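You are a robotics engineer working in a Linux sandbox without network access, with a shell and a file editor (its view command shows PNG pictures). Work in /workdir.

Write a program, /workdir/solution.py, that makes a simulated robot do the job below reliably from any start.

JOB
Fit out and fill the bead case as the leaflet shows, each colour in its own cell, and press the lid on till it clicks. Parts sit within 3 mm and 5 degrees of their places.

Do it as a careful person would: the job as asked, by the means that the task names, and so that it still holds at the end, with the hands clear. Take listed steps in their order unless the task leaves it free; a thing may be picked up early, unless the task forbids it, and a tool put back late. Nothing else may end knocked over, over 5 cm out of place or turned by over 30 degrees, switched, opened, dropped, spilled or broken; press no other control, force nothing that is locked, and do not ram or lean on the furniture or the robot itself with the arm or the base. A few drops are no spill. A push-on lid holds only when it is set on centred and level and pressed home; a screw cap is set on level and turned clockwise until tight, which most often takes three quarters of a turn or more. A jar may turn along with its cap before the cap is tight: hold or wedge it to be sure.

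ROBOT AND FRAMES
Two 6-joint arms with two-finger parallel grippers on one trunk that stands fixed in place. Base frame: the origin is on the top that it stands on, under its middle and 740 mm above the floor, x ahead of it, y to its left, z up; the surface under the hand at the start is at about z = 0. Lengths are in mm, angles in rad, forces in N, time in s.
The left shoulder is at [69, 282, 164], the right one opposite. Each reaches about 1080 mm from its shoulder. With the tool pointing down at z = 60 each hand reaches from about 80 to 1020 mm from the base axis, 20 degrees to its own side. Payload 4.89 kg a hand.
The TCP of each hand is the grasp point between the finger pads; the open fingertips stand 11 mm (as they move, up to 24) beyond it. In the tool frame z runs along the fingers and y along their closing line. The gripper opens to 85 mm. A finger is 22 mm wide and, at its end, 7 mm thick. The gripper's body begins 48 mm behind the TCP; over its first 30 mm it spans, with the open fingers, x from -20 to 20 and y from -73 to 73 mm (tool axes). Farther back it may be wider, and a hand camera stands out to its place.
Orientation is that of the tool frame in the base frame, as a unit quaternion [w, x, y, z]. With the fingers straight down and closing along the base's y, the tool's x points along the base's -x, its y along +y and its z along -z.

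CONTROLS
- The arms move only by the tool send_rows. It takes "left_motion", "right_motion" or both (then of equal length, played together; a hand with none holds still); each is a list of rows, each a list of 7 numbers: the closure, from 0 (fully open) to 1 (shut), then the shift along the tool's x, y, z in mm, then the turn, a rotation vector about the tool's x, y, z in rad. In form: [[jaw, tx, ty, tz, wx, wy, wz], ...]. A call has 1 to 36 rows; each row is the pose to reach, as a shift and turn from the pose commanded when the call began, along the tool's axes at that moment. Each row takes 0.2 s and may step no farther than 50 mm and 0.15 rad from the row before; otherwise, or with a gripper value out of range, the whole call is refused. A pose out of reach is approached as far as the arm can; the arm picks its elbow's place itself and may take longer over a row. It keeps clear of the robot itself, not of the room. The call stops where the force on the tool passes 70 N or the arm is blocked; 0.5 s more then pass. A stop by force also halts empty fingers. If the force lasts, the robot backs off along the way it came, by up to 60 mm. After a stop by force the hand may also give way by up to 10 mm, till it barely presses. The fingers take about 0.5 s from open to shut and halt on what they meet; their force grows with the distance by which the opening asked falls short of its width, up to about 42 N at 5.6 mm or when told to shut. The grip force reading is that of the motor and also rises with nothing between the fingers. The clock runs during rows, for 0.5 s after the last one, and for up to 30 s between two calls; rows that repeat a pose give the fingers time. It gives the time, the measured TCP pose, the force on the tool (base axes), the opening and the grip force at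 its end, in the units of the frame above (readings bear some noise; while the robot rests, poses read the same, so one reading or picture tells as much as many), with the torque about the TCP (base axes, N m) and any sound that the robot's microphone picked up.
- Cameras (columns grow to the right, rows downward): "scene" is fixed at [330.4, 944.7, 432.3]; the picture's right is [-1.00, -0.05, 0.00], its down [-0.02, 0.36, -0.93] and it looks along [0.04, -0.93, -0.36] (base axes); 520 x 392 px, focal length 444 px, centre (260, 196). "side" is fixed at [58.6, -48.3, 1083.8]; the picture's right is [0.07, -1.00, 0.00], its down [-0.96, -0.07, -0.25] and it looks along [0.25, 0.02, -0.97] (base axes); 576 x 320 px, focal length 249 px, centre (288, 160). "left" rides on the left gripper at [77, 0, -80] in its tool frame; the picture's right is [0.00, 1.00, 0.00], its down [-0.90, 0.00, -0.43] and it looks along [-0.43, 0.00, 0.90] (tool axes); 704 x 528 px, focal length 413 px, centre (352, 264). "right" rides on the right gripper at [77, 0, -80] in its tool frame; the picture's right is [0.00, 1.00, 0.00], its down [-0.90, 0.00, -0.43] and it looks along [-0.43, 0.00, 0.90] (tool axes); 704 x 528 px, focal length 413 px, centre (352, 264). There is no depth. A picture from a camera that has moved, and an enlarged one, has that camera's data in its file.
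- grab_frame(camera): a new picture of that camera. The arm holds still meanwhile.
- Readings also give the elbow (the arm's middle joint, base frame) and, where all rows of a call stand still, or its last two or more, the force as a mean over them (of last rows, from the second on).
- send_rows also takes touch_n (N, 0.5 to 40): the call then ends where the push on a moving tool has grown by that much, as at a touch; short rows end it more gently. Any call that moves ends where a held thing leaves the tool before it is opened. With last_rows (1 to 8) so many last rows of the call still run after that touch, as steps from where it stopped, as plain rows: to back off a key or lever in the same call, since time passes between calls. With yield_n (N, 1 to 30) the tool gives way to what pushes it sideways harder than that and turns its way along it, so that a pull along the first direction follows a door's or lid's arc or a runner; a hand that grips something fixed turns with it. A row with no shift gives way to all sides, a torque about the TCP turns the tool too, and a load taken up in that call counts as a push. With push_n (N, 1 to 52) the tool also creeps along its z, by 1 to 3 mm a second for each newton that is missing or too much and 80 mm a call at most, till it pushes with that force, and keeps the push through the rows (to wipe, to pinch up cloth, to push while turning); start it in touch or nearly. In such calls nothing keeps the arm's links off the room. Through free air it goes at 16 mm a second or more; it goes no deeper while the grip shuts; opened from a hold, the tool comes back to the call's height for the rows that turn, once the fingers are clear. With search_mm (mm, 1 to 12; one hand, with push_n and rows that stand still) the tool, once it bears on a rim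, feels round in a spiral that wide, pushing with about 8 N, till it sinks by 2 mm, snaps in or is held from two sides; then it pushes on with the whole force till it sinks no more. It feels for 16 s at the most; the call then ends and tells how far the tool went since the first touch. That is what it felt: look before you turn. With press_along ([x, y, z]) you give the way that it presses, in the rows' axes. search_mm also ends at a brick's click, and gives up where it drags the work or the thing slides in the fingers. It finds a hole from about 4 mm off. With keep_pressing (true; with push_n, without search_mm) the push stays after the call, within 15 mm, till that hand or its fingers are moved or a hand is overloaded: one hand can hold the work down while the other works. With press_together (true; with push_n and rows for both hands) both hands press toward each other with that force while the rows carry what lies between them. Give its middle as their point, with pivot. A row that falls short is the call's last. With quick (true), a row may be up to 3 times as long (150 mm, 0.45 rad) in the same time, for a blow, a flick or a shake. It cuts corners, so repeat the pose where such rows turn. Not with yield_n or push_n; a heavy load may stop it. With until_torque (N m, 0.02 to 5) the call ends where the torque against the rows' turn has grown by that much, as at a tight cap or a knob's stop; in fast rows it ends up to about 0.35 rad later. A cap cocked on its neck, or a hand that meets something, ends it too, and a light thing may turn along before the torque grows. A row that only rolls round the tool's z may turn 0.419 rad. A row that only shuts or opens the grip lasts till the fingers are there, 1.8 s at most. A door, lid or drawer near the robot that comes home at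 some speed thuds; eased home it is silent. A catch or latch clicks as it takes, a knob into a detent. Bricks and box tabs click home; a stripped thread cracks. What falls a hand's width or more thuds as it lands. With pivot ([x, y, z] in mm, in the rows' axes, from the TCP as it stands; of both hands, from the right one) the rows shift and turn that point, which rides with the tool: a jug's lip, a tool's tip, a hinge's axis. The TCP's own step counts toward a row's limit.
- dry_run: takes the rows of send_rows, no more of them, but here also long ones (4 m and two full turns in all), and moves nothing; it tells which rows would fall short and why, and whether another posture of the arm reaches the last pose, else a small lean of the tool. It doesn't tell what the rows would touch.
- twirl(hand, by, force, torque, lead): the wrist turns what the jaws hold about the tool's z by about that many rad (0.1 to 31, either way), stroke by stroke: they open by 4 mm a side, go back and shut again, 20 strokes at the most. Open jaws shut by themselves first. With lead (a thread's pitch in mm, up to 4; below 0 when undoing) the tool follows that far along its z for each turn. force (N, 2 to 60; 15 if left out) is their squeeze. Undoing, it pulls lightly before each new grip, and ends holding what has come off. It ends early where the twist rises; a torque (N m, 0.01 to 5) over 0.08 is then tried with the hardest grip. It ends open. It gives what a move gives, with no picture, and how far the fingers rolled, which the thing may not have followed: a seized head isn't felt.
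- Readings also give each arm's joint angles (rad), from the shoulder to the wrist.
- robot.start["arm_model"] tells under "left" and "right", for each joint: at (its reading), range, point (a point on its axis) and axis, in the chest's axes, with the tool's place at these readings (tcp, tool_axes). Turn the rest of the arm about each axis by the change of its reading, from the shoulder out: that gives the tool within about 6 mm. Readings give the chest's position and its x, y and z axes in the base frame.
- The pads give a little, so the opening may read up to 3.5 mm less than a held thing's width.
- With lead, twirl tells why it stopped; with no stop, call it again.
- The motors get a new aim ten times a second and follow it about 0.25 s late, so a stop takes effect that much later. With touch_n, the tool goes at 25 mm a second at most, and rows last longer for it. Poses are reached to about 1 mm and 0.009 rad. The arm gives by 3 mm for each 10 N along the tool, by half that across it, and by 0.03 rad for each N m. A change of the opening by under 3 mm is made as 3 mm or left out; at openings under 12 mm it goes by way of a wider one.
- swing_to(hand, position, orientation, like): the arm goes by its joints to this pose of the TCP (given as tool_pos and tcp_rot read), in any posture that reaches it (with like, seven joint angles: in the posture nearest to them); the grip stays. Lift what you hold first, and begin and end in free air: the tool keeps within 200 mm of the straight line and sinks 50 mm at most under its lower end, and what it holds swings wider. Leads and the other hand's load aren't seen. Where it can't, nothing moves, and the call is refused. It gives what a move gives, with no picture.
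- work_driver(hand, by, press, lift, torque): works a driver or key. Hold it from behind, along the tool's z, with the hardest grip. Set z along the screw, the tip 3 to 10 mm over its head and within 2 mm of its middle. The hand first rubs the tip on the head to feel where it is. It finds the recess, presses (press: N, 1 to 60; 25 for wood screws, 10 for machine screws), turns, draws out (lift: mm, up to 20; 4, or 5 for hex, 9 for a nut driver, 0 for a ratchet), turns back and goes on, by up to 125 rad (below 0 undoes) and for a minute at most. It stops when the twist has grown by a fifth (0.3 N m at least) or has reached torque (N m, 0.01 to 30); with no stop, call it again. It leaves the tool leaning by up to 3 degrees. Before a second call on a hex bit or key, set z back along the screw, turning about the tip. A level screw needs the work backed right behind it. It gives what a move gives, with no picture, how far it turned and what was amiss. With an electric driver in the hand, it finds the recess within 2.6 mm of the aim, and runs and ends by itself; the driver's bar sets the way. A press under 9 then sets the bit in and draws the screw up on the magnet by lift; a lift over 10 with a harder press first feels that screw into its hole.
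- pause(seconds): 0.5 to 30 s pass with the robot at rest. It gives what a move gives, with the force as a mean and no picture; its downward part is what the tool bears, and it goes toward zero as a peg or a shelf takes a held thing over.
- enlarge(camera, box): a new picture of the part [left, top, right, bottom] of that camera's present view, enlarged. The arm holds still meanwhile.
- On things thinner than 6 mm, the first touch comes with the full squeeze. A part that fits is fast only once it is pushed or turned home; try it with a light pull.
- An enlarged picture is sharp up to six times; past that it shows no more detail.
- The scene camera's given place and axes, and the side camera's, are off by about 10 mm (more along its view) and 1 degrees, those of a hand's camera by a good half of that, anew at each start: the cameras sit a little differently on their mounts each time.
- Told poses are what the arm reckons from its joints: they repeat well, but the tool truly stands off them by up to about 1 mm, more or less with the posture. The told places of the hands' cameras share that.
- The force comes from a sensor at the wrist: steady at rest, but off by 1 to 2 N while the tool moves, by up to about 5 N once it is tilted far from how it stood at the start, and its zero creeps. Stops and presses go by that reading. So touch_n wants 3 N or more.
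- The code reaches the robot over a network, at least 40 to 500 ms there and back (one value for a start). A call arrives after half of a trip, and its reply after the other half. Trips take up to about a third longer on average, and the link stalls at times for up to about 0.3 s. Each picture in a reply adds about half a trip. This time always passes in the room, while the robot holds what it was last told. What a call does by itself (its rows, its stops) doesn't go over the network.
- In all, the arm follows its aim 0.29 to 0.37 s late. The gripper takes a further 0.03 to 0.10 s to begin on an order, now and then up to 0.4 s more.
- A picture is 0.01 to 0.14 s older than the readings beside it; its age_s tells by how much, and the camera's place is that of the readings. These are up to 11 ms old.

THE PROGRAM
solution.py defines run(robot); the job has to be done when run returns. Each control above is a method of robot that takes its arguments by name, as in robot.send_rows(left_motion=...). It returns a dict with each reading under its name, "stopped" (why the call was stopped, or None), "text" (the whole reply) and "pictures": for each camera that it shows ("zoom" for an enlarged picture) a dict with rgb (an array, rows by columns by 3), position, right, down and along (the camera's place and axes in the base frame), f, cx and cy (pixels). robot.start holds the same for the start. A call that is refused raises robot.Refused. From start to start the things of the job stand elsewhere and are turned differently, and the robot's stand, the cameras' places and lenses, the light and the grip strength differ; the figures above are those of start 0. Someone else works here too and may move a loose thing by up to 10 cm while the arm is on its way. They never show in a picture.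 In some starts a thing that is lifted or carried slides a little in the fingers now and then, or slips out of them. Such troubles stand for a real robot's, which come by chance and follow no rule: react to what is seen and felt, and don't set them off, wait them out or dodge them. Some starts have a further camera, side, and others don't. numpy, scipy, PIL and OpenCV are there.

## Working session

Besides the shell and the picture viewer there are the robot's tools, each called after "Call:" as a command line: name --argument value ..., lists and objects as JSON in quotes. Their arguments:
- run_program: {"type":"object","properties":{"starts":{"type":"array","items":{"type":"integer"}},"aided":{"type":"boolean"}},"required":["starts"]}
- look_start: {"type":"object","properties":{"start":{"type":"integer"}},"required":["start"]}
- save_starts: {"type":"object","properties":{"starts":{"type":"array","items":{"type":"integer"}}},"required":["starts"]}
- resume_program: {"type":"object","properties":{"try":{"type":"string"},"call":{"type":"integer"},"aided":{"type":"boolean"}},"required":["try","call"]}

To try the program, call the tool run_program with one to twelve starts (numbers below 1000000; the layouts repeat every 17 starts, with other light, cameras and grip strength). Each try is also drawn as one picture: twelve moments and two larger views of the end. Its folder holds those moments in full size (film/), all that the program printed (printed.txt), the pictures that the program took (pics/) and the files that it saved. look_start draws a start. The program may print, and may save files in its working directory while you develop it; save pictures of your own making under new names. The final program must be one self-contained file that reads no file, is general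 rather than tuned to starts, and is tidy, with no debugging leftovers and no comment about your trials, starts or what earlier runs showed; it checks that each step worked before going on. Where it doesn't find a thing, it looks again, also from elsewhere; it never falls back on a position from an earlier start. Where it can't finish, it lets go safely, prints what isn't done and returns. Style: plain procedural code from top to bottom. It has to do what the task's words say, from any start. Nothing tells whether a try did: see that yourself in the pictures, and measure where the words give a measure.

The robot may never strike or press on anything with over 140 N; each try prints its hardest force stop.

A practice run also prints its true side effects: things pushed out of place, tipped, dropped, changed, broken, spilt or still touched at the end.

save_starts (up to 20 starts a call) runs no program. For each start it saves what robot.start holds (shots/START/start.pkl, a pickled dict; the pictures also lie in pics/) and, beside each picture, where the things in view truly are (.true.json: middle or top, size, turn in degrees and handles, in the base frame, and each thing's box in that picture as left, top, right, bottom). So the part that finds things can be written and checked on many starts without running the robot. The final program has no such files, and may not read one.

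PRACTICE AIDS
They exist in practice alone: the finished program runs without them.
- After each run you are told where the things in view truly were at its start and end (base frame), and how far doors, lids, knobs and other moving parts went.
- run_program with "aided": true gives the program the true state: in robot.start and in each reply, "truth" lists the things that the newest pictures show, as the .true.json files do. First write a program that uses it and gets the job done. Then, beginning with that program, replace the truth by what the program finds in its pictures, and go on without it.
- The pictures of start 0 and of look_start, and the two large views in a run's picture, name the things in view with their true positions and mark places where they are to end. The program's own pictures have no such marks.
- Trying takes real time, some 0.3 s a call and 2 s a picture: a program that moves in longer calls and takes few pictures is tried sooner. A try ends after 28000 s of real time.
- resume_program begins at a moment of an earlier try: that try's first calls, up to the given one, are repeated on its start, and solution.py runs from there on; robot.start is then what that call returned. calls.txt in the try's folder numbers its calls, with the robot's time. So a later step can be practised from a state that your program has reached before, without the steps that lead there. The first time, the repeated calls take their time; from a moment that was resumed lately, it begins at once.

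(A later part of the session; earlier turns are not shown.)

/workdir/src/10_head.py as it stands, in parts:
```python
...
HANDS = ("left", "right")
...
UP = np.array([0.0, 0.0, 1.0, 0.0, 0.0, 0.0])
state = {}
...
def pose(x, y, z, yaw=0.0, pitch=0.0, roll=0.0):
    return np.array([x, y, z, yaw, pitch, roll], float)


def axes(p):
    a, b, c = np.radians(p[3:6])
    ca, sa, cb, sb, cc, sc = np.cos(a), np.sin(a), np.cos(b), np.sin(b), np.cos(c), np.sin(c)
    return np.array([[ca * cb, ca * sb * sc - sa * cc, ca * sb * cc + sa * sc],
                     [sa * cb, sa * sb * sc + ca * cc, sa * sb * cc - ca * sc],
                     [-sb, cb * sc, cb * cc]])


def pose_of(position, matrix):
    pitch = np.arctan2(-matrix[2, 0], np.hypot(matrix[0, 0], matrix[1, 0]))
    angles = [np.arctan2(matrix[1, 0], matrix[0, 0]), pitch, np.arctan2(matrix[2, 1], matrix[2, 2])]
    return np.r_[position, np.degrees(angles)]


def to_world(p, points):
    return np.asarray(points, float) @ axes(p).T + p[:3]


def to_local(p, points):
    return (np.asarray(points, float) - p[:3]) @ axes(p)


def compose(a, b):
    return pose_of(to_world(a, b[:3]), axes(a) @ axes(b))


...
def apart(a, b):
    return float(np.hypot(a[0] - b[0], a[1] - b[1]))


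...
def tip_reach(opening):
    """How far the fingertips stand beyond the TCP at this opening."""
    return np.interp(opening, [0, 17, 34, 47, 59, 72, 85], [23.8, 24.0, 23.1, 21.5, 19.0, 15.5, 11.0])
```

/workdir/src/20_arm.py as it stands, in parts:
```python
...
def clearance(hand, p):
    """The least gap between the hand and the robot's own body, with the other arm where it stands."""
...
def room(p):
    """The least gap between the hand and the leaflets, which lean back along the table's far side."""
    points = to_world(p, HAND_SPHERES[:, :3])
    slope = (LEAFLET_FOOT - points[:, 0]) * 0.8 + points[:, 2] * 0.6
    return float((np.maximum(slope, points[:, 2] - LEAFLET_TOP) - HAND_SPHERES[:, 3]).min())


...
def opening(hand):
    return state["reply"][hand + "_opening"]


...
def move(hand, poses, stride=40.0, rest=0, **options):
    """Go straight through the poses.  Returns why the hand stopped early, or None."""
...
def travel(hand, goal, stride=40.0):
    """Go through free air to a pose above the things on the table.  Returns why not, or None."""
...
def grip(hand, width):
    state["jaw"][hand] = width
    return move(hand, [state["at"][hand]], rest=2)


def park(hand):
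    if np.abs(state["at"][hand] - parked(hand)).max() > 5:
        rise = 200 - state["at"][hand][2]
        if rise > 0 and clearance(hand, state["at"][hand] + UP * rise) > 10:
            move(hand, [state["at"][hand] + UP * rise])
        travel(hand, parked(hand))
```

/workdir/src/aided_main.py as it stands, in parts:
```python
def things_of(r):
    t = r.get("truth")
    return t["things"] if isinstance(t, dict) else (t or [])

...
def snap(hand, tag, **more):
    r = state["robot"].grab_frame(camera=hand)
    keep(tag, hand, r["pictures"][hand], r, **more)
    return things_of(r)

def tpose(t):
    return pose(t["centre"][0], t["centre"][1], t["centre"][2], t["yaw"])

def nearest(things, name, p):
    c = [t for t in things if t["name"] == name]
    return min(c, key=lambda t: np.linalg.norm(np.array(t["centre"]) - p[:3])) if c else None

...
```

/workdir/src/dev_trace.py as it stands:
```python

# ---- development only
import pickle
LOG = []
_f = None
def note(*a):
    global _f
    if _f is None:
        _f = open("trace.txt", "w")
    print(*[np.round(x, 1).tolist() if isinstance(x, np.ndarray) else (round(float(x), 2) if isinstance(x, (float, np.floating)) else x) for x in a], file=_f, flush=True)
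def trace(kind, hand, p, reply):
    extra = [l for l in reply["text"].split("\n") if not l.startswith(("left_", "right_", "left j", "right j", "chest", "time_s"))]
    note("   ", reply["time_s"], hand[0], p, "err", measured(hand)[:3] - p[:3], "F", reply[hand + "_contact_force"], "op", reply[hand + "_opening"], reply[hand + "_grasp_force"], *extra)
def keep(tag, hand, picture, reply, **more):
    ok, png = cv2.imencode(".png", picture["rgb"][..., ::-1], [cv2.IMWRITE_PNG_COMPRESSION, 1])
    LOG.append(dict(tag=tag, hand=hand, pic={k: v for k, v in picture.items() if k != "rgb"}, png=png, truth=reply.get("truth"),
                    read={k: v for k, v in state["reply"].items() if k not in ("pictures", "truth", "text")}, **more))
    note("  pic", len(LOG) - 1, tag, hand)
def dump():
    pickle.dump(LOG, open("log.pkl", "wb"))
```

View /workdir/tmp/a.png

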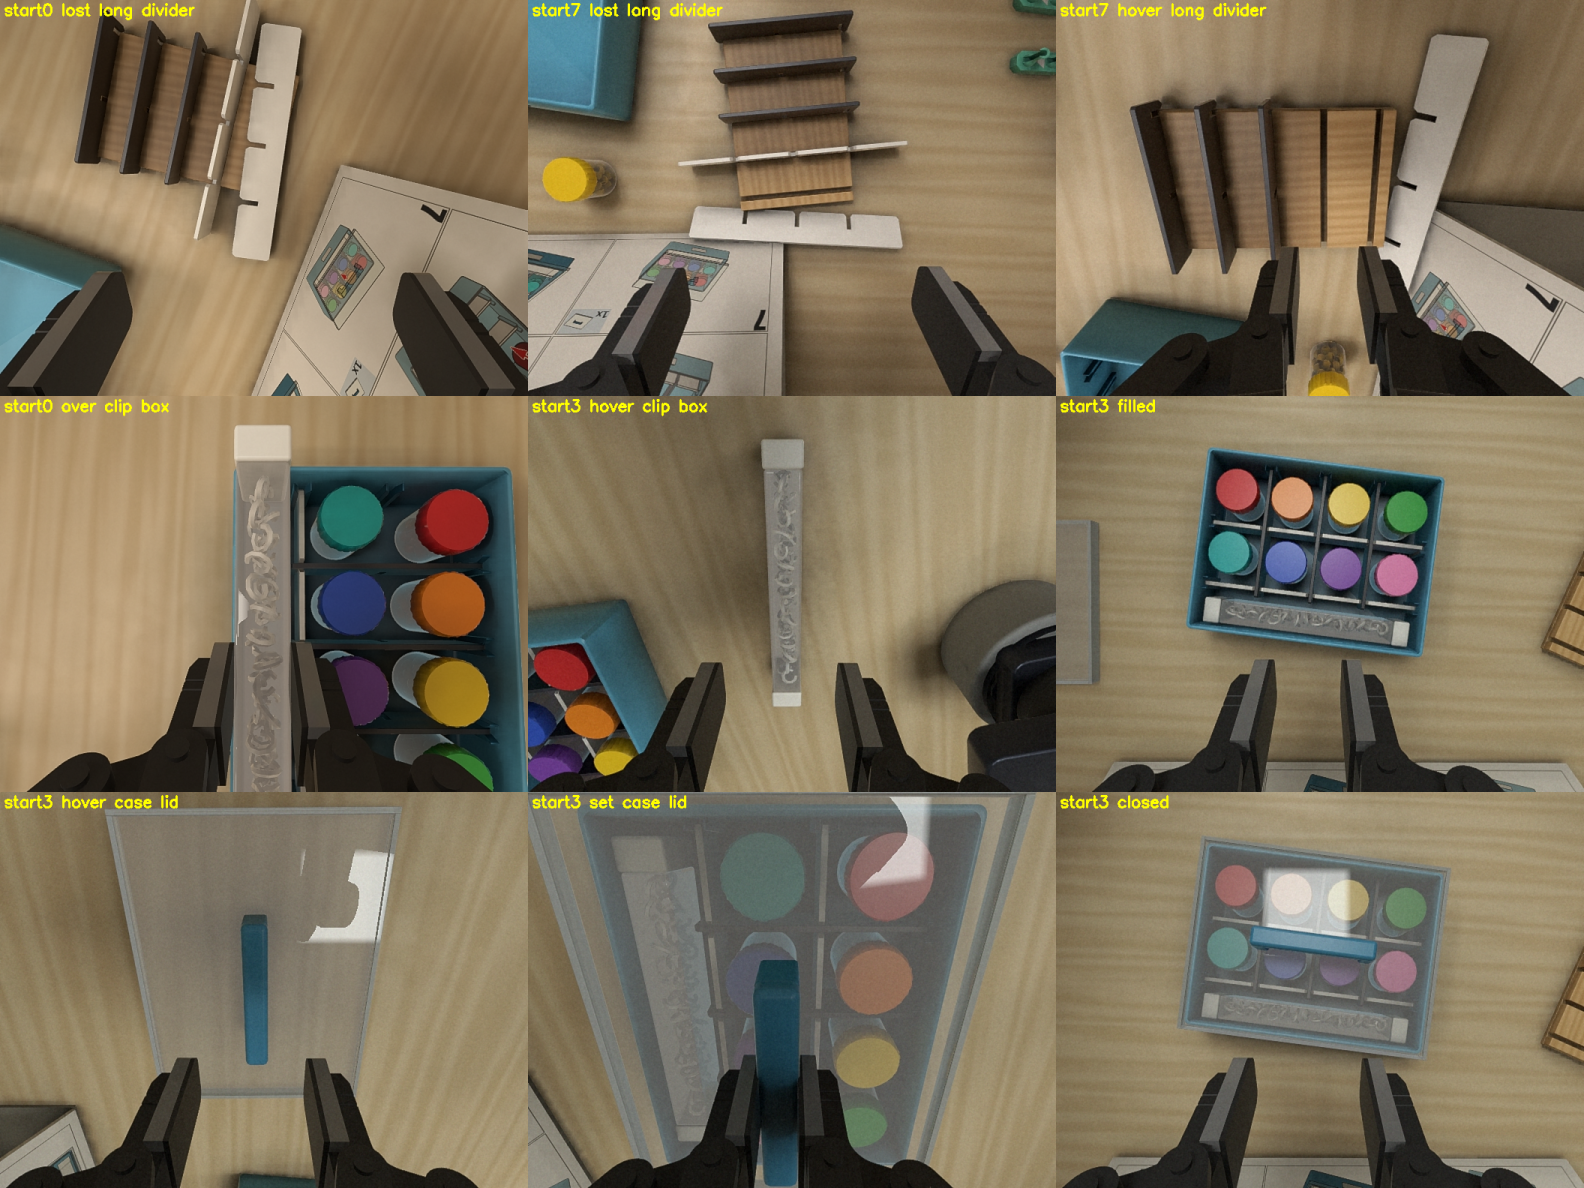

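View /workdir/tmp/b.png

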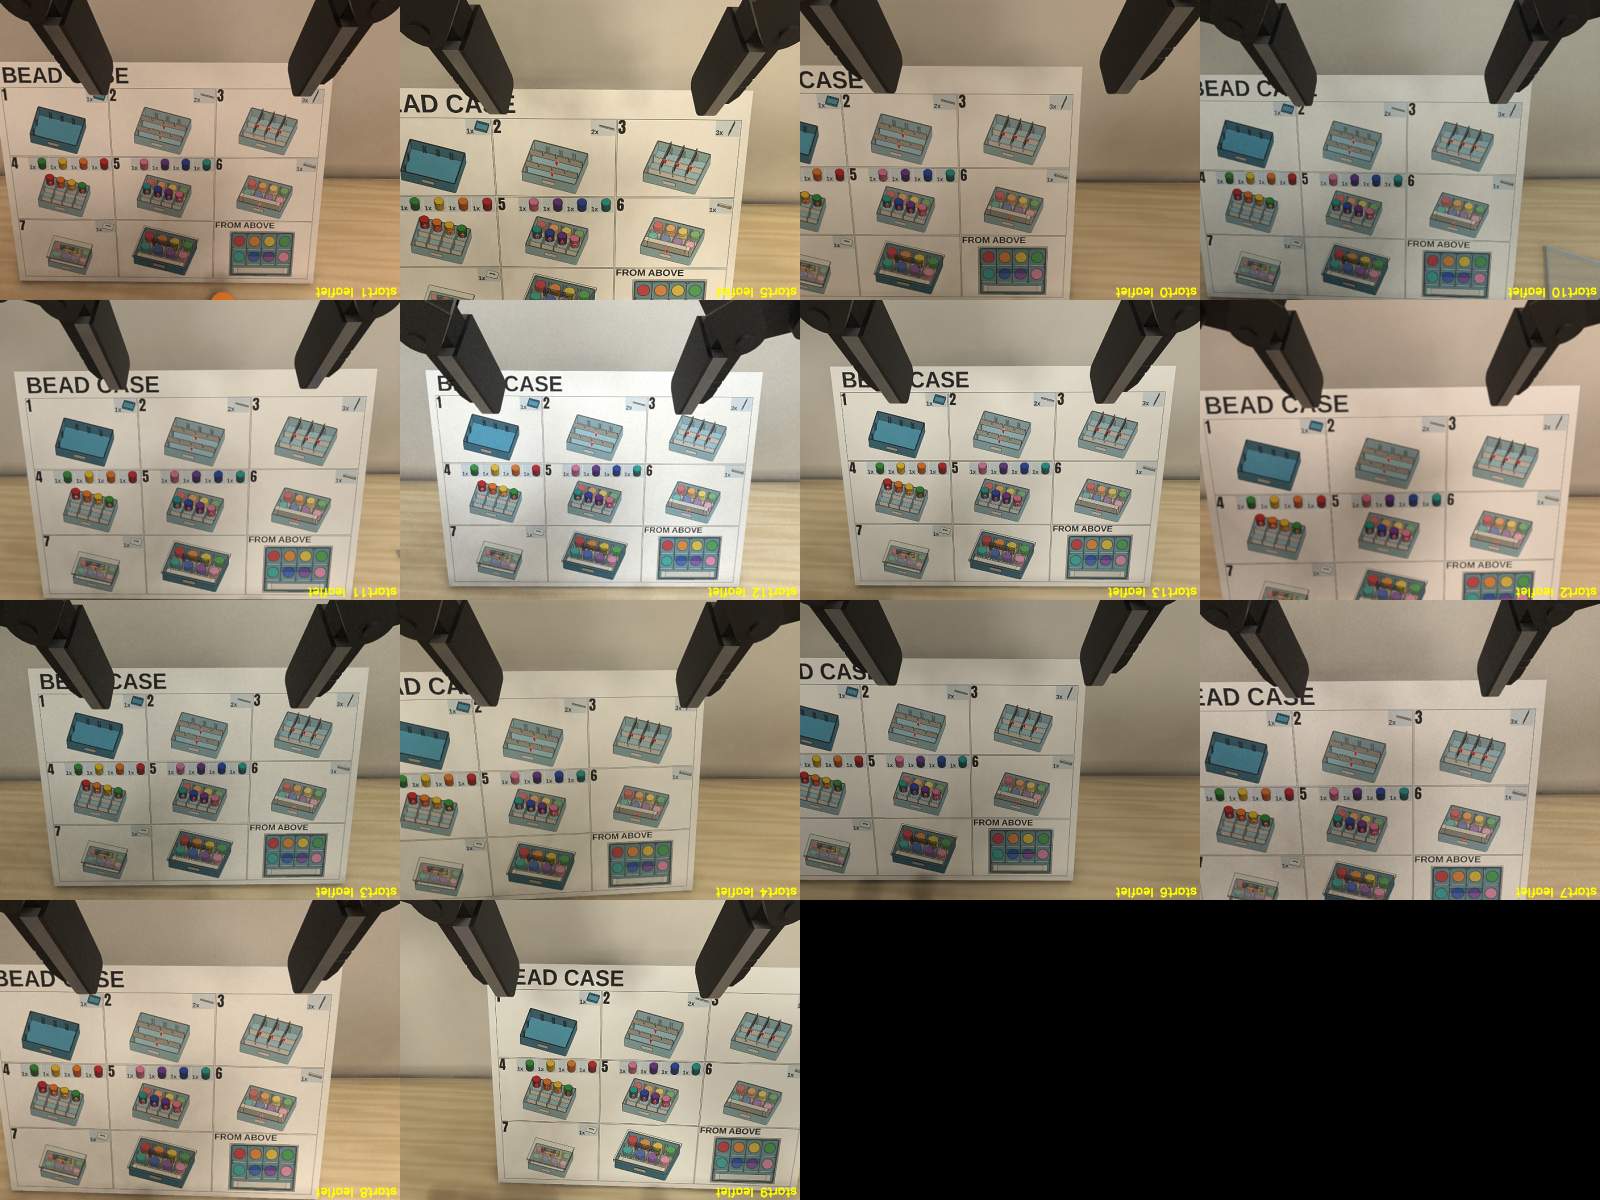

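```bash
cd /workdir && sed -n '217,223p' runs/012_start0/trace.txt | cut -c1-150; sed -n '267,273p' runs/012_start9/trace.txt | cut -c1-150
cat > src/test_drop.py <<'E'

def job(robot):
    T = things_of(robot.start)
    for h in HANDS:
        move(h, [state["at"][h] * [1, 1, 0, 1, 1, 1] + UP * 345])
    for h in HANDS: park(h)
    pots = [tpose(t) for t in T if t["name"] == "bead pot"]
    free = lambda p: min(np.linalg.norm(np.maximum(np.abs(to_local(tpose(o), p[:3])[:2]) - np.array(o["size"][:2]) / 2, 0)) for o in T if apart(tpose(o), p) > 3)
    c = max(pots, key=lambda p: min(free(p), 70) + 0.2 * min(clearance("left" if p[1] > 0 else "right", pose(p[0], p[1], 56)), 40))
    h = "left" if c[1] > 0 else "right"; home = c.copy()
    state["jaw"][h] = 60
    travel(h, pose(c[0], c[1], 130)); snap(h, "x")
    where = lambda: nearest(things_of(state["reply"]), "bead pot", c)
    res = {}
    for i in range(135):
        depth, rel = [(9, 38), (9, 60), (7, 60)][i % 3]
        move(h, [state["at"][h]]); c = tpose(where())
        a = pose(c[0], c[1], 42 - depth + 23.1)
        move(h, [a], stride=10); grip(h, 0)
        if opening(h) < 30: snap(h, "x"); grip(h, 60); move(h, [a + UP * 60]); snap(h, "x"); continue
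        b = pose(home[0], home[1], a[2] + 7.5 + depth)
        move(h, [b], stride=8, rest=2); before = where()
        if opening(h) < 30: grip(h, 60); move(h, [b + UP * 60]); snap(h, "x"); continue
        grip(h, rel); state["jaw"][h] = 60; move(h, [b + UP * 6], rest=1); after = where()
        res.setdefault((depth, rel), []).append(np.array(after["centre"][:2]) - before["centre"][:2])
        if after["tilt"] > 5: print("toppled"); break
    for k, v in res.items():
        d = np.linalg.norm(v, axis=1)
        print(k, len(v), "mean", np.mean(v, 0).round(2), "sd", np.std(v, 0).round(2), "n>=2:", (d >= 2).sum(), "max", d.max().round(1))
E
cat src/10_head.py src/20_arm.py src/dev_trace.py src/aided_main.py src/test_drop.py > solution.py
```

```text
  pic 66 set bead pot right
HELD set bead pot [0.9, 0.1, -0.1] yaw 9.16 tilt 0 [355.0, 161.0, 81.0] op 33.3
    230.0 r [355.0, 160.0, 76.6, 90.0, 0.0, 0.0] err [0.5, 0.4, 0.1] F [-0.6, 0.3, 0.2] op 33.3 40.1
DOWN bead pot 16.55
  pic 67 down bead pot right
    231.7 r [355.0, 160.0, 76.6, 90.0, 0.0, 0.0] err [0.5, 0.4, -0.0] F [-0.4, 0.6, 0.6] op 38.0 0.1
    232.8 r [355.0, 160.0, 140.2, 90.0, 0.0, 0.0] err [0.1, -0.3, -0.3] F [-0.4, 0.6, 0.2] op 38.0 0.0
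  pic 81 set bead pot right
HELD set bead pot [-0.2, -0.3, 0.1] yaw -0.81 tilt 0 [384.0, -13.0, 81.0] op 34.1
    299.0 r [383.3, -12.6, 76.6, 94.0, 0.0, 0.0] err [0.7, -0.1, -0.5] F [-0.2, 0.2, -0.1] op 34.1 27.5
DOWN bead pot 15.95
  pic 82 down bead pot right
    300.9 r [383.3, -12.6, 76.6, 94.0, 0.0, 0.0] err [0.7, -0.1, -0.4] F [-0.4, 0.0, 0.1] op 38.4 0.0
    302.1 r [383.3, -12.6, 140.2, 94.0, 0.0, 0.0] err [0.3, -0.3, -0.5] F [-0.3, 0.7, -0.1] op 38.4 0.1
```

Call:
run_program --starts '[0,9,3]' --aided true

```text
start 0: the program ran to its end; ended at 78 s after 57 calls; force stops 0; side effects: none; picture: runs/013_start0/film.png
truly, at the start (base frame, mm): bead case middle [312.0, 92.0, 26.0], turned -90.0 degrees; long divider middle [466.0, 330.0, 19.0], turned -84.0 degrees; long divider middle [433.0, 327.0, 19.0], turned -84.0 degrees; short divider middle [334.0, 315.0, 19.0], turned -84.0 degrees; short divider middle [367.0, 319.0, 19.0], turned -84.0 degrees; short divider middle [400.0, 323.0, 19.0], turned -84.0 degrees; bead pot middle [243.0, -83.0, 21.0], turned -36.0 degrees; bead pot middle [438.0, 51.0, 21.0], turned -8.0 degrees; bead pot middle [113.0, 104.0, 21.0], turned -166.0 degrees; bead pot middle [125.0, -151.0, 21.0], turned 176.0 degrees; bead pot middle [208.0, 402.0, 21.0], turned 128.0 degrees; bead pot middle [163.0, -10.0, 21.0], turned -161.0 degrees; bead pot middle [464.0, -30.0, 21.0], turned 177.0 degrees; bead pot middle [160.0, 319.0, 21.0], turned -61.0 degrees; clip box middle [164.0, 248.0, 20.0], turned -15.0 degrees; case lid middle [393.0, -203.0, 19.0], turned -77.0 degrees
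truly, at the end (base frame, mm): bead case middle [312.0, 92.0, 26.0], turned -90.0 degrees; long divider middle [466.0, 330.0, 19.0], turned -84.0 degrees; long divider middle [433.0, 327.0, 19.0], turned -84.0 degrees; short divider middle [334.0, 315.0, 19.0], turned -84.0 degrees; short divider middle [367.0, 319.0, 19.0], turned -84.0 degrees; short divider middle [400.0, 323.0, 19.0], turned -84.0 degrees; bead pot middle [206.0, -99.0, 17.0], turned -67.0 degrees; bead pot middle [438.0, 51.0, 21.0], turned -8.0 degrees; bead pot middle [113.0, 104.0, 21.0], turned -166.0 degrees; bead pot middle [125.0, -151.0, 21.0], turned 176.0 degrees; bead pot middle [208.0, 402.0, 21.0], turned 128.0 degrees; bead pot middle [163.0, -10.0, 21.0], turned -161.0 degrees; bead pot middle [464.0, -30.0, 21.0], turned 177.0 degrees; bead pot middle [160.0, 319.0, 21.0], turned -61.0 degrees; clip box middle [164.0, 248.0, 20.0], turned -15.0 degrees; case lid middle [393.0, -203.0, 19.0], turned -77.0 degrees
toppled
(9, 38) 3 mean [0.   3.67] sd [0.   5.19] n>=2: 1 max 11.0
(9, 60) 3 mean [-12.67  -0.67] sd [17.21 11.44] n>=2: 2 max 39.9
(7, 60) 2 mean [0.5 4. ] sd [0.5 4. ] n>=2: 1 max 8.1

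start 9: the program ran to its end; ended at 158 s after 111 calls; force stops 0; side effects: none; picture: runs/013_start9/film.png
truly, at the start (base frame, mm): bead case middle [343.0, -38.0, 26.0], turned -86.0 degrees; long divider middle [481.0, 142.0, 19.0], turned -91.0 degrees; long divider middle [448.0, 143.0, 19.0], turned -91.0 degrees; short divider middle [349.0, 144.0, 19.0], turned -91.0 degrees; short divider middle [382.0, 144.0, 19.0], turned -91.0 degrees; short divider middle [415.0, 143.0, 19.0], turned -91.0 degrees; bead pot middle [160.0, -265.0, 21.0], turned -158.0 degrees; bead pot middle [435.0, -186.0, 21.0], turned -132.0 degrees; bead pot middle [468.0, -81.0, 21.0], turned -161.0 degrees; bead pot middle [315.0, -192.0, 21.0], turned -170.0 degrees; bead pot middle [185.0, 222.0, 21.0], turned 66.0 degrees; bead pot middle [137.0, 15.0, 21.0], turned 8.0 degrees; bead pot middle [310.0, 243.0, 21.0], turned -48.0 degrees; bead pot middle [114.0, 278.0, 21.0], turned -91.0 degrees; clip box middle [235.0, -73.0, 20.0], turned 92.0 degrees; case lid middle [361.0, -344.0, 19.0], turned 79.0 degrees
truly, at the end (base frame, mm): bead case middle [343.0, -38.0, 26.0], turned -86.0 degrees; long divider middle [481.0, 142.0, 19.0], turned -91.0 degrees; long divider middle [448.0, 143.0, 19.0], turned -91.0 degrees; short divider middle [349.0, 144.0, 19.0], turned -91.0 degrees; short divider middle [382.0, 144.0, 19.0], turned -91.0 degrees; short divider middle [415.0, 143.0, 19.0], turned -91.0 degrees; bead pot middle [160.0, -265.0, 21.0], turned -158.0 degrees; bead pot middle [435.0, -186.0, 21.0], turned -132.0 degrees; bead pot middle [468.0, -81.0, 21.0], turned -161.0 degrees; bead pot middle [315.0, -192.0, 21.0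], turned -170.0 degrees; bead pot middle [185.0, 222.0, 21.0], turned 66.0 degrees; bead pot middle [103.0, 8.0, 17.0], turned -21.0 degrees; bead pot middle [310.0, 243.0, 21.0], turned -48.0 degrees; bead pot middle [114.0, 278.0, 21.0], turned -91.0 degrees; clip box middle [235.0, -73.0, 20.0], turned 92.0 degrees; case lid middle [361.0, -344.0, 19.0], turned 79.0 degrees
toppled
(9, 38) 6 mean [-0.17 -0.33] sd [0.37 1.49] n>=2: 2 max 3.0
(9, 60) 6 mean [-5. -1.] sd [12.53  3.27] n>=2: 5 max 33.7
(7, 60) 5 mean [ 0.2 -0.6] sd [0.98 2.94] n>=2: 2 max 6.3

start 3: the program ran to its end; ended at 196 s after 123 calls; force stops 0; side effects: none; picture: runs/013_start3/film.png
truly, at the start (base frame, mm): bead case middle [347.0, -24.0, 26.0], turned 83.0 degrees; long divider middle [439.0, 236.0, 19.0], turned -114.0 degrees; long divider middle [409.0, 250.0, 19.0], turned -114.0 degrees; short divider middle [319.0, 290.0, 19.0], turned -114.0 degrees; short divider middle [349.0, 277.0, 19.0], turned -114.0 degrees; short divider middle [379.0, 263.0, 19.0], turned -114.0 degrees; bead pot middle [470.0, -123.0, 21.0], turned 92.0 degrees; bead pot middle [131.0, 47.0, 21.0], turned 26.0 degrees; bead pot middle [147.0, 303.0, 21.0], turned 97.0 degrees; bead pot middle [473.0, -11.0, 21.0], turned 91.0 degrees; bead pot middle [136.0, 135.0, 21.0], turned -152.0 degrees; bead pot middle [216.0, -308.0, 21.0], turned 152.0 degrees; bead pot middle [204.0, 28.0, 21.0], turned 81.0 degrees; bead pot middle [208.0, 279.0, 21.0], turned 2.0 degrees; clip box middle [150.0, -95.0, 20.0], turned 75.0 degrees; case lid middle [388.0, -324.0, 19.0], turned -90.0 degrees
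truly, at the end (base frame, mm): bead case middle [347.0, -24.0, 26.0], turned 83.0 degrees; long divider middle [439.0, 236.0, 19.0], turned -114.0 degrees; long divider middle [409.0, 250.0, 19.0], turned -114.0 degrees; short divider middle [319.0, 290.0, 19.0], turned -114.0 degrees; short divider middle [349.0, 277.0, 19.0], turned -114.0 degrees; short divider middle [379.0, 263.0, 19.0], turned -114.0 degrees; bead pot middle [470.0, -123.0, 21.0], turned 92.0 degrees; bead pot middle [131.0, 47.0, 21.0], turned 26.0 degrees; bead pot middle [147.0, 303.0, 21.0], turned 97.0 degrees; bead pot middle [473.0, -11.0, 21.0], turned 91.0 degrees; bead pot middle [104.0, 141.0, 17.0], turned -103.0 degrees; bead pot middle [216.0, -308.0, 21.0], turned 152.0 degrees; bead pot middle [204.0, 28.0, 21.0], turned 81.0 degrees; bead pot middle [208.0, 279.0, 21.0], turned 2.0 degrees; clip box middle [150.0, -95.0, 20.0], turned 75.0 degrees; case lid middle [388.0, -324.0, 19.0], turned -90.0 degrees
toppled
(9, 38) 7 mean [-3.   -0.86] sd [11.94  5.03] n>=2: 3 max 31.6
(9, 60) 6 mean [0.17 0.33] sd [0.37 5.5 ] n>=2: 2 max 10.0
(7, 60) 6 mean [ 0.17 -2.67] sd [0.37 3.77] n>=2: 2 max 8.1
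```

```bash
cd /workdir && cat > src/30_see.py <<'E'


# ---------------------------------------------------------------- pictures

SINE = 0.43
COSINE = np.sqrt(1 - SINE ** 2)
CAMERA_PLACE = np.array([-77.0, 0.0, 80.0])
CAMERA_AXES = np.array([[0, COSINE, SINE], [1, 0, 0], [0, SINE, -COSINE]])


def block(x, y, low, high, corner=0.0, centre=(0, 0)):
    """The corners of an upright block with these half sizes, rounded as seen from above."""
    turns = np.radians([0, 30, 60, 90] if corner else [0])
    ring = [(sx * (x - corner + corner * np.cos(t)), sy * (y - corner + corner * np.sin(t)))
            for sx in (-1, 1) for sy in (-1, 1) for t in turns]
    return np.array([[u + centre[0], v + centre[1], z] for u, v in ring for z in (low, high)], float)


def drum(radius, low, high):
    turns = np.linspace(0, 2 * np.pi, 48, endpoint=False)
    return np.array([[radius * np.cos(t), radius * np.sin(t), z] for t in turns for z in (low, high)])


def view_from(hand, picture, position, width):
    """A picture with the pose and the opening of the hand that took it."""
    u, _, vt = np.linalg.svd(np.array([picture["right"], picture["down"], picture["along"]]).T)
    return {"hand": hand, "rgb": picture["rgb"].astype(np.float32), "f": picture["f"], "opening": width,
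            "centre": np.array([picture["cx"], picture["cy"]]) - 0.5, "pose": pose_of(position, u @ vt @ CAMERA_AXES.T)}


def camera(view, mount=None):
    """The place and the axes of the camera that took a view."""
    mount = state["mount"][view["hand"]] if mount is None else mount
    turn = axes(view["pose"]) @ CAMERA_AXES
    return to_world(view["pose"], CAMERA_PLACE) + turn @ mount[:3], turn @ axes(mount)


def project(view, points, mount=None):
    """The pixels of these points, and their depths."""
    place, turn = camera(view, mount)
    local = (np.asarray(points, float) - place) @ turn
    depth = np.maximum(local[..., 2], 5.0)
    return local[..., :2] / depth[..., None] * view["f"] + view["centre"], depth


def on_level(view, pixels, height):
    """Where the rays through these pixels meet a level plane."""
    place, turn = camera(view)
    flat = (np.asarray(pixels, float) - view["centre"]) / view["f"]
    rays = np.concatenate([flat, np.ones_like(flat[..., :1])], axis=-1) @ turn.T
    return place + rays * ((height - place[2]) / np.minimum(rays[..., 2], -1e-3))[..., None]


def sample(image, pixels, beyond=0.0):
    """The image's values at these pixels."""
    shape = pixels.shape[:-1]
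    flat = np.clip(pixels.reshape(-1, 2), -1e4, 1e4).astype(np.float32)
    grid = np.pad(flat, ((0, -len(flat) % 1024 + 1024), (0, 0))).reshape(-1, 1024, 2)
    values = cv2.remap(image, grid, None, cv2.INTER_LINEAR, borderValue=(beyond,) * 3)
    return values.reshape(-1, *image.shape[2:])[:len(flat)].reshape(*shape, *image.shape[2:])


def cover(view, solids, grow=0):
    """A mask of the pixels that these convex solids cover."""
    mask = np.zeros(view["rgb"].shape[:2], np.uint8)
    for solid in solids:
        pixels, depth = project(view, solid)
        if depth.max() > 5:
            cv2.fillConvexPoly(mask, cv2.convexHull(np.round(np.clip(pixels, -2e4, 2e4)).astype(np.int32)), 1)
    return cv2.dilate(mask, np.ones((2 * grow + 1,) * 2, np.uint8)) if grow else mask


def finger_solids(p, width):
    """Convex solids that enclose the fingers and their links."""
    tip, half = -tip_reach(width), max(width, 0) / 2
    solids = []
    for side in (-1, 1):
        solids.append(block(11.5, 3.7, tip, tip + 38, centre=(0, side * (half + 3.7))))
        solids.append(np.vstack([block(11.5, 7, tip + 6, tip + 38, centre=(0, side * (half + 7))),
                                 block(15, 12, tip + 38, tip + 52, centre=(0, side * (half + 14)))]))
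        solids.append(np.vstack([block(20, 12, tip + 40, tip + 52, centre=(0, side * (half + 14))),
                                 block(20, 31, 45, 60, centre=(0, side * 42))]))
    return [to_world(p, solid) for solid in solids]


def hidden(view):
    """Where the view's own fingers, and whatever else was said to be in the way, hide the room."""
    if "hidden" not in view:
        solids = finger_solids(view["pose"], view["opening"]) + view.get("in the way", [])
        view["hidden"] = cover(view, solids, 3 if state["mount"][view["hand"]].any() else 25).astype(np.float32)
    return view["hidden"]


# ---------------------------------------------------------------- fitting outlines

def outline(view, p, solid, spacing=5.0):
    """Points of a convex solid that lie on its outline in a view: in its own axes, as pixels, and their normals."""
    pixels, depth = project(view, to_world(p, solid))
    first = cv2.convexHull(pixels.astype(np.float32), returnPoints=False)[:, 0]
    second = np.roll(first, -1)
    sides = pixels[second] - pixels[first]
    lengths = np.linalg.norm(sides, axis=1) + 1e-9
    ends = np.cumsum(lengths)
    along = np.arange(spacing / 2, ends[-1], max(spacing, ends[-1] / 1500))
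    k = np.searchsorted(ends, along)
    share = (1 - (ends[k] - along) / lengths[k])[:, None]
    near, far = (1 - share) / depth[first[k], None], share / depth[second[k], None]
    points = (solid[first[k]] * near + solid[second[k]] * far) / (near + far)
    at = pixels[first[k]] + sides[k] * share
    normals = np.c_[sides[k, 1], -sides[k, 0]] / lengths[k, None]
    height, width = view["rgb"].shape[:2]
    shown = (at > 4).all(axis=1) & (at < [width - 5, height - 5]).all(axis=1)
    for offset in (-2, 2):
        shown &= sample(hidden(view), at + offset * normals) < 0.1
    return points[shown], at[shown], normals[shown]


def find_edges(view, colour, at, normals, reach):
    """Along each normal, how far out the colour ends, and how plainly."""
    offsets = np.arange(-reach - 3, reach + 3.1, 0.5)
    lines = at[:, None] + offsets[:, None] * normals[:, None]
    profile = sample(colour_map(view, colour), lines, np.nan)
    profile[sample(hidden(view), lines) > 0.5] = np.nan
    count = len(offsets) - 12
    steps_down = sum(profile[:, 6 - i:6 - i + count] - profile[:, 6 + i:6 + i + count] for i in (1, 2, 3, 4, 5)) / 5
    steps_down = np.nan_to_num(steps_down)
    best = np.argmax(steps_down * (1 - 0.35 * (offsets[6:-6] / reach) ** 2), axis=1)
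    found, strength = offsets[6:-6][best], steps_down[np.arange(len(at)), best]
    close = np.arange(-3, 3.1, 0.5)
    rgb = sample(view["rgb"], at[:, None] + (found[:, None] + close)[..., None] * normals[:, None])
    rgb = rgb / (rgb.mean(axis=2, keepdims=True) + 10) ** (0.0 if colour in ("white", "dark") else 0.7)
    inside, outside = rgb[:, :3].mean(axis=1), rgb[:, -3:].mean(axis=1)
    change = inside - outside
    share = np.einsum("ijk,ik->ij", rgb[:, 3:-3] - outside[:, None], change) / ((change ** 2).sum(axis=1)[:, None] + 1e-6)
    return found + np.clip(np.clip(share, -0.1, 1.1).sum(axis=1) * 0.5 - 1.75, -1.2, 1.2), strength


def match(views, p, shape, reach):
    """For each view the model's outline points, the pixels where the outline was found, and the normals."""
    matches, shown = [], 0
    for view in views:
        for colour, solid in shape:
            points, at, normals = outline(view, p, solid)
            shown += len(points)
            if len(points):
                offset, strength = find_edges(view, colour, at, normals, reach)
                clear = strength > 0.2
                matches.append((view, points[clear], (at + offset[:, None] * normals)[clear], normals[clear]))
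    return matches, shown


def misfit(matches, p, mount=None):
    errors = [((project(view, to_world(p, points), mount)[0] - found) * normals).sum(axis=1)
              for view, points, found, normals in matches]
    return np.concatenate(errors + [[]])


def fit(views, shape, guess, doubt, reaches=(12, 5, 3)):
    """Move a shape from the guess onto its outline in the views.

    doubt gives how far each of the pose's six numbers may be off, along and about the shape's own axes.
    Returns the pose and the share of the visible outline that was found there.
    """
    doubt = np.asarray(doubt, float)
    free = np.flatnonzero(doubt)
    change, support = np.zeros(len(free)), 0.0

    def moved(values):
        step = np.zeros(6)
        step[free] = values
        return compose(guess, step)

    for reach in reaches:
        matches, shown = match(views, moved(change), shape, reach)
        if sum(len(entry[1]) for entry in matches) < 10:
            return moved(change), 0.0
        scale = max(0.6, reach / 5)

        def residuals(values):
            errors = misfit(matches, moved(values))
            return np.r_[errors / (1 + (errors / scale) ** 2) ** 0.3, 1.5 * values / doubt[free]]

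        change = least_squares(residuals, change, diff_step=None, x_scale=1.0, max_nfev=12, ftol=1e-4).x
        support = np.count_nonzero(np.abs(misfit(matches, moved(change))) < 1.3) / max(shown, 20)
    return moved(change), support


def calibrate(views, guess):
    """Find how one hand's camera sits on its mount, from views of the case.  Returns the case's pose and the support."""
    hand = views[0]["hand"]
    values, support = np.r_[state["mount"][hand], guess[[0, 1, 3]]], 0.0
    doubt = np.array([8, 8, 15, 1, 1, 1])

    def case(values):
        return pose(values[6], values[7], guess[2], values[8])

    for reach in (30, 14, 6, 3, 3):
        matches, shown = match(views, case(values), CASE_SHAPE, reach)
        scale = max(0.5, reach / 4)

        def residuals(values):
            errors = misfit(matches, case(values), values[:6])
            return np.r_[errors / (1 + (errors / scale) ** 2) ** 0.3, values[:6] / doubt]

        values = least_squares(residuals, values, x_scale="jac", max_nfev=20, ftol=1e-5).x
        state["mount"][hand] = values[:6]
        support = np.count_nonzero(np.abs(misfit(matches, case(values))) < 1.3) / max(shown, 20)
        for view in views:
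            view.pop("hidden", None)
    return case(values), support
E
cat > dev/lib.py <<'E'
import pickle, glob, os, sys, time
import numpy as np
np.set_printoptions(suppress=True, precision=2, linewidth=170)
os.chdir('/workdir')
for f in sorted(glob.glob('src/[0-8]*.py')): exec(compile(open(f).read(), f, 'exec'))
def note(*a): pass
def trace(*a): pass
RUNS = sorted(glob.glob('runs/01[12]_start*'), key=lambda d: int(d.split('start')[1]))
def load(run): return pickle.load(open(run + '/log.pkl', 'rb'))
def V(l):
    pic = dict(l['pic'], rgb=cv2.imdecode(l['png'], 1)[..., ::-1]); h = l['hand']
    v = view_from(h, pic, np.array(l['read'][h + '_tool_pos']), l['read'][h + '_opening']); v['tag'] = l['tag']
    t = l['truth']; v['truth'] = (t['things'] if isinstance(t, dict) else t) or []
    return v
def T(v, name): return [t for t in v['truth'] if t['name'] == name]
def TP(t): return pose(*t['centre'], t['yaw'])
def near(v, name, p): return min(T(v, name), key=lambda t: np.linalg.norm(np.array(t['centre']) - p[:3]))
def setup(run):
    state['mount'] = {h: np.zeros(6) for h in HANDS}
    if os.path.exists(run + '/cal.pkl'): state.update(pickle.load(open(run + '/cal.pkl', 'rb')))
    return load(run)
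def draw(v, items=(), mask=False, gain=1.0):
    im = np.clip(v['rgb'] * gain, 0, 255).astype(np.uint8)[..., ::-1].copy()
    if mask:
        cs, _ = cv2.findContours((hidden(v) > .5).astype(np.uint8), cv2.RETR_LIST, cv2.CHAIN_APPROX_NONE); cv2.drawContours(im, cs, -1, (255, 0, 255), 1)
    for p, shape, col in items:
        for _, solid in shape:
            for q in outline(v, p, solid, 4)[1]: cv2.circle(im, tuple(np.round(q * 8).astype(int)), 7, col, -1, cv2.LINE_AA, 3)
    return im
def sheet(ims, cols, out='tmp/a.png', width=1600):
    ims = [i if i.ndim == 3 else cv2.cvtColor(i, cv2.COLOR_GRAY2BGR) for i in ims]
    while len(ims) % cols: ims.append(ims[0] * 0)
    im = np.vstack([np.hstack(ims[i:i + cols]) for i in range(0, len(ims), cols)]); s = min(1, width / im.shape[1])
    cv2.imwrite(out, cv2.resize(im, None, fx=s, fy=s, interpolation=cv2.INTER_AREA))
E
cat > tmp/t2.py <<'E'
exec(open('/workdir/dev/lib.py').read())
CASE_SHAPE=[("case",block(93,71,-26,25.5,3))]
def colour_map(v,c):
    if c not in v:
        im=cv2.GaussianBlur(v['rgb'],(0,0),0.7); v[c]=np.clip(((im[...,2]-im[...,0])/(im[...,2]+im[...,0]+20)+0.1)/0.3,0,1)
    return v[c]
for run in RUNS:
    L=setup(run); state['mount']={h:np.zeros(6) for h in HANDS}
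    for h in HANDS:
        t0=time.time(); vs=[V(l) for l in L if l['tag']=='cal' and l['hand']==h]
        c=TP(T(vs[0],'bead case')[0]); p,s=calibrate(vs,c+[3,-3,0,1,0,0])
        each=np.array([(fit([v],CASE_SHAPE,p,[9,9,0,5,0,0],(4,3))[0]-p)[[0,1,3]] for v in vs])
        print(run[-7:],h[0],state['mount'][h],(p-c)[[0,1,3]],round(s,2),np.abs(each).max(0),round(time.time()-t0,1))
    pickle.dump({'mount':state['mount']},open(run+'/cal.pkl','wb'))
E
python3 tmp/t2.py
```

```text
_start0 l [ 0.61 -0.61 16.36 -0.64 -0.11 -0.46] [0.78 0.42 0.48] 0.98 [0.31 0.09 0.05] 0.3
_start0 r [ 6.06  4.18 -3.53  0.14  0.21 -0.15] [ 1.65  1.33 -0.58] 1.0 [0.33 0.37 0.08] 0.3
_start1 l [-0.14 -1.44  3.13  0.55 -0.03  0.27] [-0.03 -0.79 -1.34] 0.95 [0.1  0.22 0.07] 0.3
_start1 r [ 3.78 -2.14 -1.51 -0.1  -0.23 -0.27] [-0.04 -1.07 -1.25] 0.94 [0.12 0.31 0.13] 0.3
_start2 l [ 1.53  0.79 -5.83  0.28  0.49 -0.26] [0.69 0.16 0.05] 0.94 [0.15 0.37 0.04] 0.3
_start2 r [ 1.46 -3.32  8.7  -0.47 -0.48 -0.41] [0.76 0.09 0.13] 0.98 [0.29 0.16 0.07] 0.3
_start3 l [ 0.39  4.08 -0.01  0.26 -0.17  0.34] [-0.65  0.04  0.23] 0.96 [0.59 0.37 0.03] 0.3
_start3 r [ 4.26 -7.19  7.48  0.56 -0.09  0.1 ] [-1.15  0.87 -0.43] 0.96 [0.57 0.33 0.04] 0.3
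_start4 l [-3.9   4.85  1.37 -0.15 -0.68  0.86] [ 0.31  0.35 -0.66] 0.98 [0.33 0.34 0.03] 0.3
_start4 r [ -1.88   4.9  -12.77   0.15   0.14  -0.31] [-0.1   0.57 -0.7 ] 0.99 [0.53 0.38 0.04] 0.2
_start5 l [ 1.16  6.01  5.05 -0.13 -0.24 -0.5 ] [0.42 0.19 0.29] 0.97 [0.45 0.26 0.04] 0.2
_start5 r [-2.77  4.59  2.13  0.39 -0.32 -0.17] [0.58 0.04 0.51] 1.0 [0.35 0.21 0.08] 0.3
_start6 l [-4.18 -4.77  4.85 -0.12 -0.17  0.52] [ 0.23 -0.27  0.09] 0.98 [0.61 0.19 0.1 ] 0.2
_start6 r [1.42 2.57 6.01 0.9  0.45 0.54] [ 0.69  0.04 -0.5 ] 0.97 [0.62 0.24 0.11] 0.3
_start7 l [-4.34 -1.61 -1.59 -0.01  0.48  0.37] [-0.25  0.54  0.32] 0.98 [0.58 0.15 0.09] 0.2
_start7 r [ -2.24  -1.84 -13.93  -0.31  -0.43   0.28] [-0.36  0.37  0.32] 0.97 [0.73 0.16 0.04] 0.2
_start8 l [-1.76 -0.55  8.68 -0.17 -0.18  0.26] [-2.28  0.01  0.28] 0.93 [0.31 0.56 0.18] 0.3
_start8 r [ -1.21  -4.61 -14.09  -0.74  -0.11   0.03] [-0.46  0.02 -0.14] 0.99 [0.51 0.27 0.02] 0.3
_start9 l [ 3.01 -1.21  4.01 -0.59  0.08 -0.1 ] [ 0.03 -0.26  0.16] 0.95 [0.2  0.24 0.05] 0.2
_start9 r [ -3.14   5.56 -12.91   0.93   0.32  -0.66] [-0.16 -0.16 -0.82] 0.95 [0.11 0.29 0.1 ] 0.3
start10 l [ 0.11  0.44 -0.66  0.84  0.14 -0.4 ] [-0.36 -1.06 -0.83] 0.96 [0.72 0.45 0.03] 0.3
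start10 r [-5.11 -3.32 -0.06  0.68 -0.68  0.15] [ 0.02 -0.35 -1.44] 0.99 [0.53 0.11 0.01] 0.3
start11 l [ 5.42 -5.76 -3.88 -0.07  0.39  0.27] [ 0.68 -0.3   0.04] 0.95 [0.95 0.17 0.06] 0.3
start11 r [ 4.97  2.74  7.42 -0.22 -0.19 -0.14] [ 0.87 -0.16 -0.05] 0.99 [0.33 0.26 0.06] 0.2
start12 l [-5.42  4.48 -2.64 -0.36 -0.33 -0.25] [1.35 0.21 0.21] 0.99 [0.53 0.21 0.09] 0.3
start12 r [ 1.24  4.12 -5.41  0.91 -0.43  0.5 ] [ 2.06 -0.15 -0.67] 0.99 [0.45 0.26 0.08] 0.2
start13 l [-0.64  2.06  4.18 -0.34  0.58  0.18] [ 0.33 -0.16  0.51] 0.97 [0.63 0.21 0.04] 0.3
start13 r [ 4.44  5.02 11.47  0.53  0.16 -0.21] [ 1.06 -0.11  0.13] 0.98 [0.34 0.21 0.06] 0.3
```

```bash
cd /workdir && cat > tmp/t2.py <<'E'
exec(open('/workdir/dev/lib.py').read())
def colour_map(v,c):
    if c not in v:
        im=cv2.GaussianBlur(v['rgb'],(0,0),0.7); v[c]=np.clip(((im[...,2]-im[...,0])/(im[...,2]+im[...,0]+20)+0.1)/0.3,0,1)
    return v[c]
data={}
for run in RUNS:
    L=setup(run)
    data[run]={h:[V(l) for l in L if l['tag'] in('cal','survey') and l['hand']==h] for h in HANDS}
    for h in HANDS:
        for v in data[run][h]: v['rgb']=v['rgb'].astype(np.float16)
for dims in [(93,71,-26,25.5),(93,71,-26,25),(93,71,-25,25),(93,71,-25,25.5),(93,71,-24,25),(92.8,70.8,-25,25.5),(93.2,71.2,-25,25)]:
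  CASE_SHAPE=[("case",block(*dims,3))]; R=[]
  for run in RUNS:
    state['mount']={h:np.zeros(6) for h in HANDS}; row=[]
    for h in HANDS:
        vs=[dict(v,rgb=v['rgb'].astype(np.float32)) for v in data[run][h]]
        c=TP(T(vs[5],'bead case')[0]); p,s=calibrate(vs[5:],c+[3,-3,0,1,0,0]); p,s=calibrate(vs,p)
        e=misfit(match(vs,p,CASE_SHAPE,3)[0],p)
        row.append(np.r_[(p-c)[[0,1,3]],s,np.median(np.abs(e)),np.median(e),state['mount'][h][2]])
    R.append(row)
  R=np.array(R)
  print(dims,'mean',R.mean((0,1)),'sd',R.std((0,1))[:3],'L-R sd',(R[:,0]-R[:,1]).std(0)[:3], (R[:,0]-R[:,1]).mean(0)[:3])
E
python3 tmp/t2.py
```

```text
(93, 71, -26, 25.5) mean [ 0.24  0.02 -0.06  0.95  0.21  0.03  0.43] sd [0.84 0.5  0.28] L-R sd [0.59 0.38 0.06] [-0.29 -0.15 -0.06]
(93, 71, -26, 25) mean [ 0.23  0.01 -0.06  0.94  0.2   0.01  0.86] sd [0.85 0.49 0.28] L-R sd [0.59 0.39 0.05] [-0.29 -0.09 -0.01]
(93, 71, -25, 25) mean [ 0.23  0.02 -0.06  0.95  0.2   0.    0.86] sd [0.84 0.5  0.28] L-R sd [0.59 0.39 0.05] [-0.29 -0.09 -0.02]
(93, 71, -25, 25.5) mean [ 0.24  0.02 -0.06  0.96  0.21  0.03  0.43] sd [0.84 0.5  0.28] L-R sd [0.59 0.38 0.06] [-0.28 -0.16 -0.07]
(93, 71, -24, 25) mean [ 0.22  0.02 -0.05  0.96  0.19 -0.    0.87] sd [0.84 0.5  0.28] L-R sd [0.58 0.39 0.05] [-0.29 -0.1  -0.02]
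(92.8, 70.8, -25, 25.5) mean [ 0.23  0.02 -0.06  0.96  0.22  0.    0.99] sd [0.84 0.5  0.28] L-R sd [0.59 0.38 0.05] [-0.28 -0.17 -0.04]
(93.2, 71.2, -25, 25) mean [ 0.23  0.02 -0.06  0.95  0.2   0.03  0.3 ] sd [0.85 0.5  0.28] L-R sd [0.59 0.39 0.05] [-0.29 -0.08 -0.05]
```

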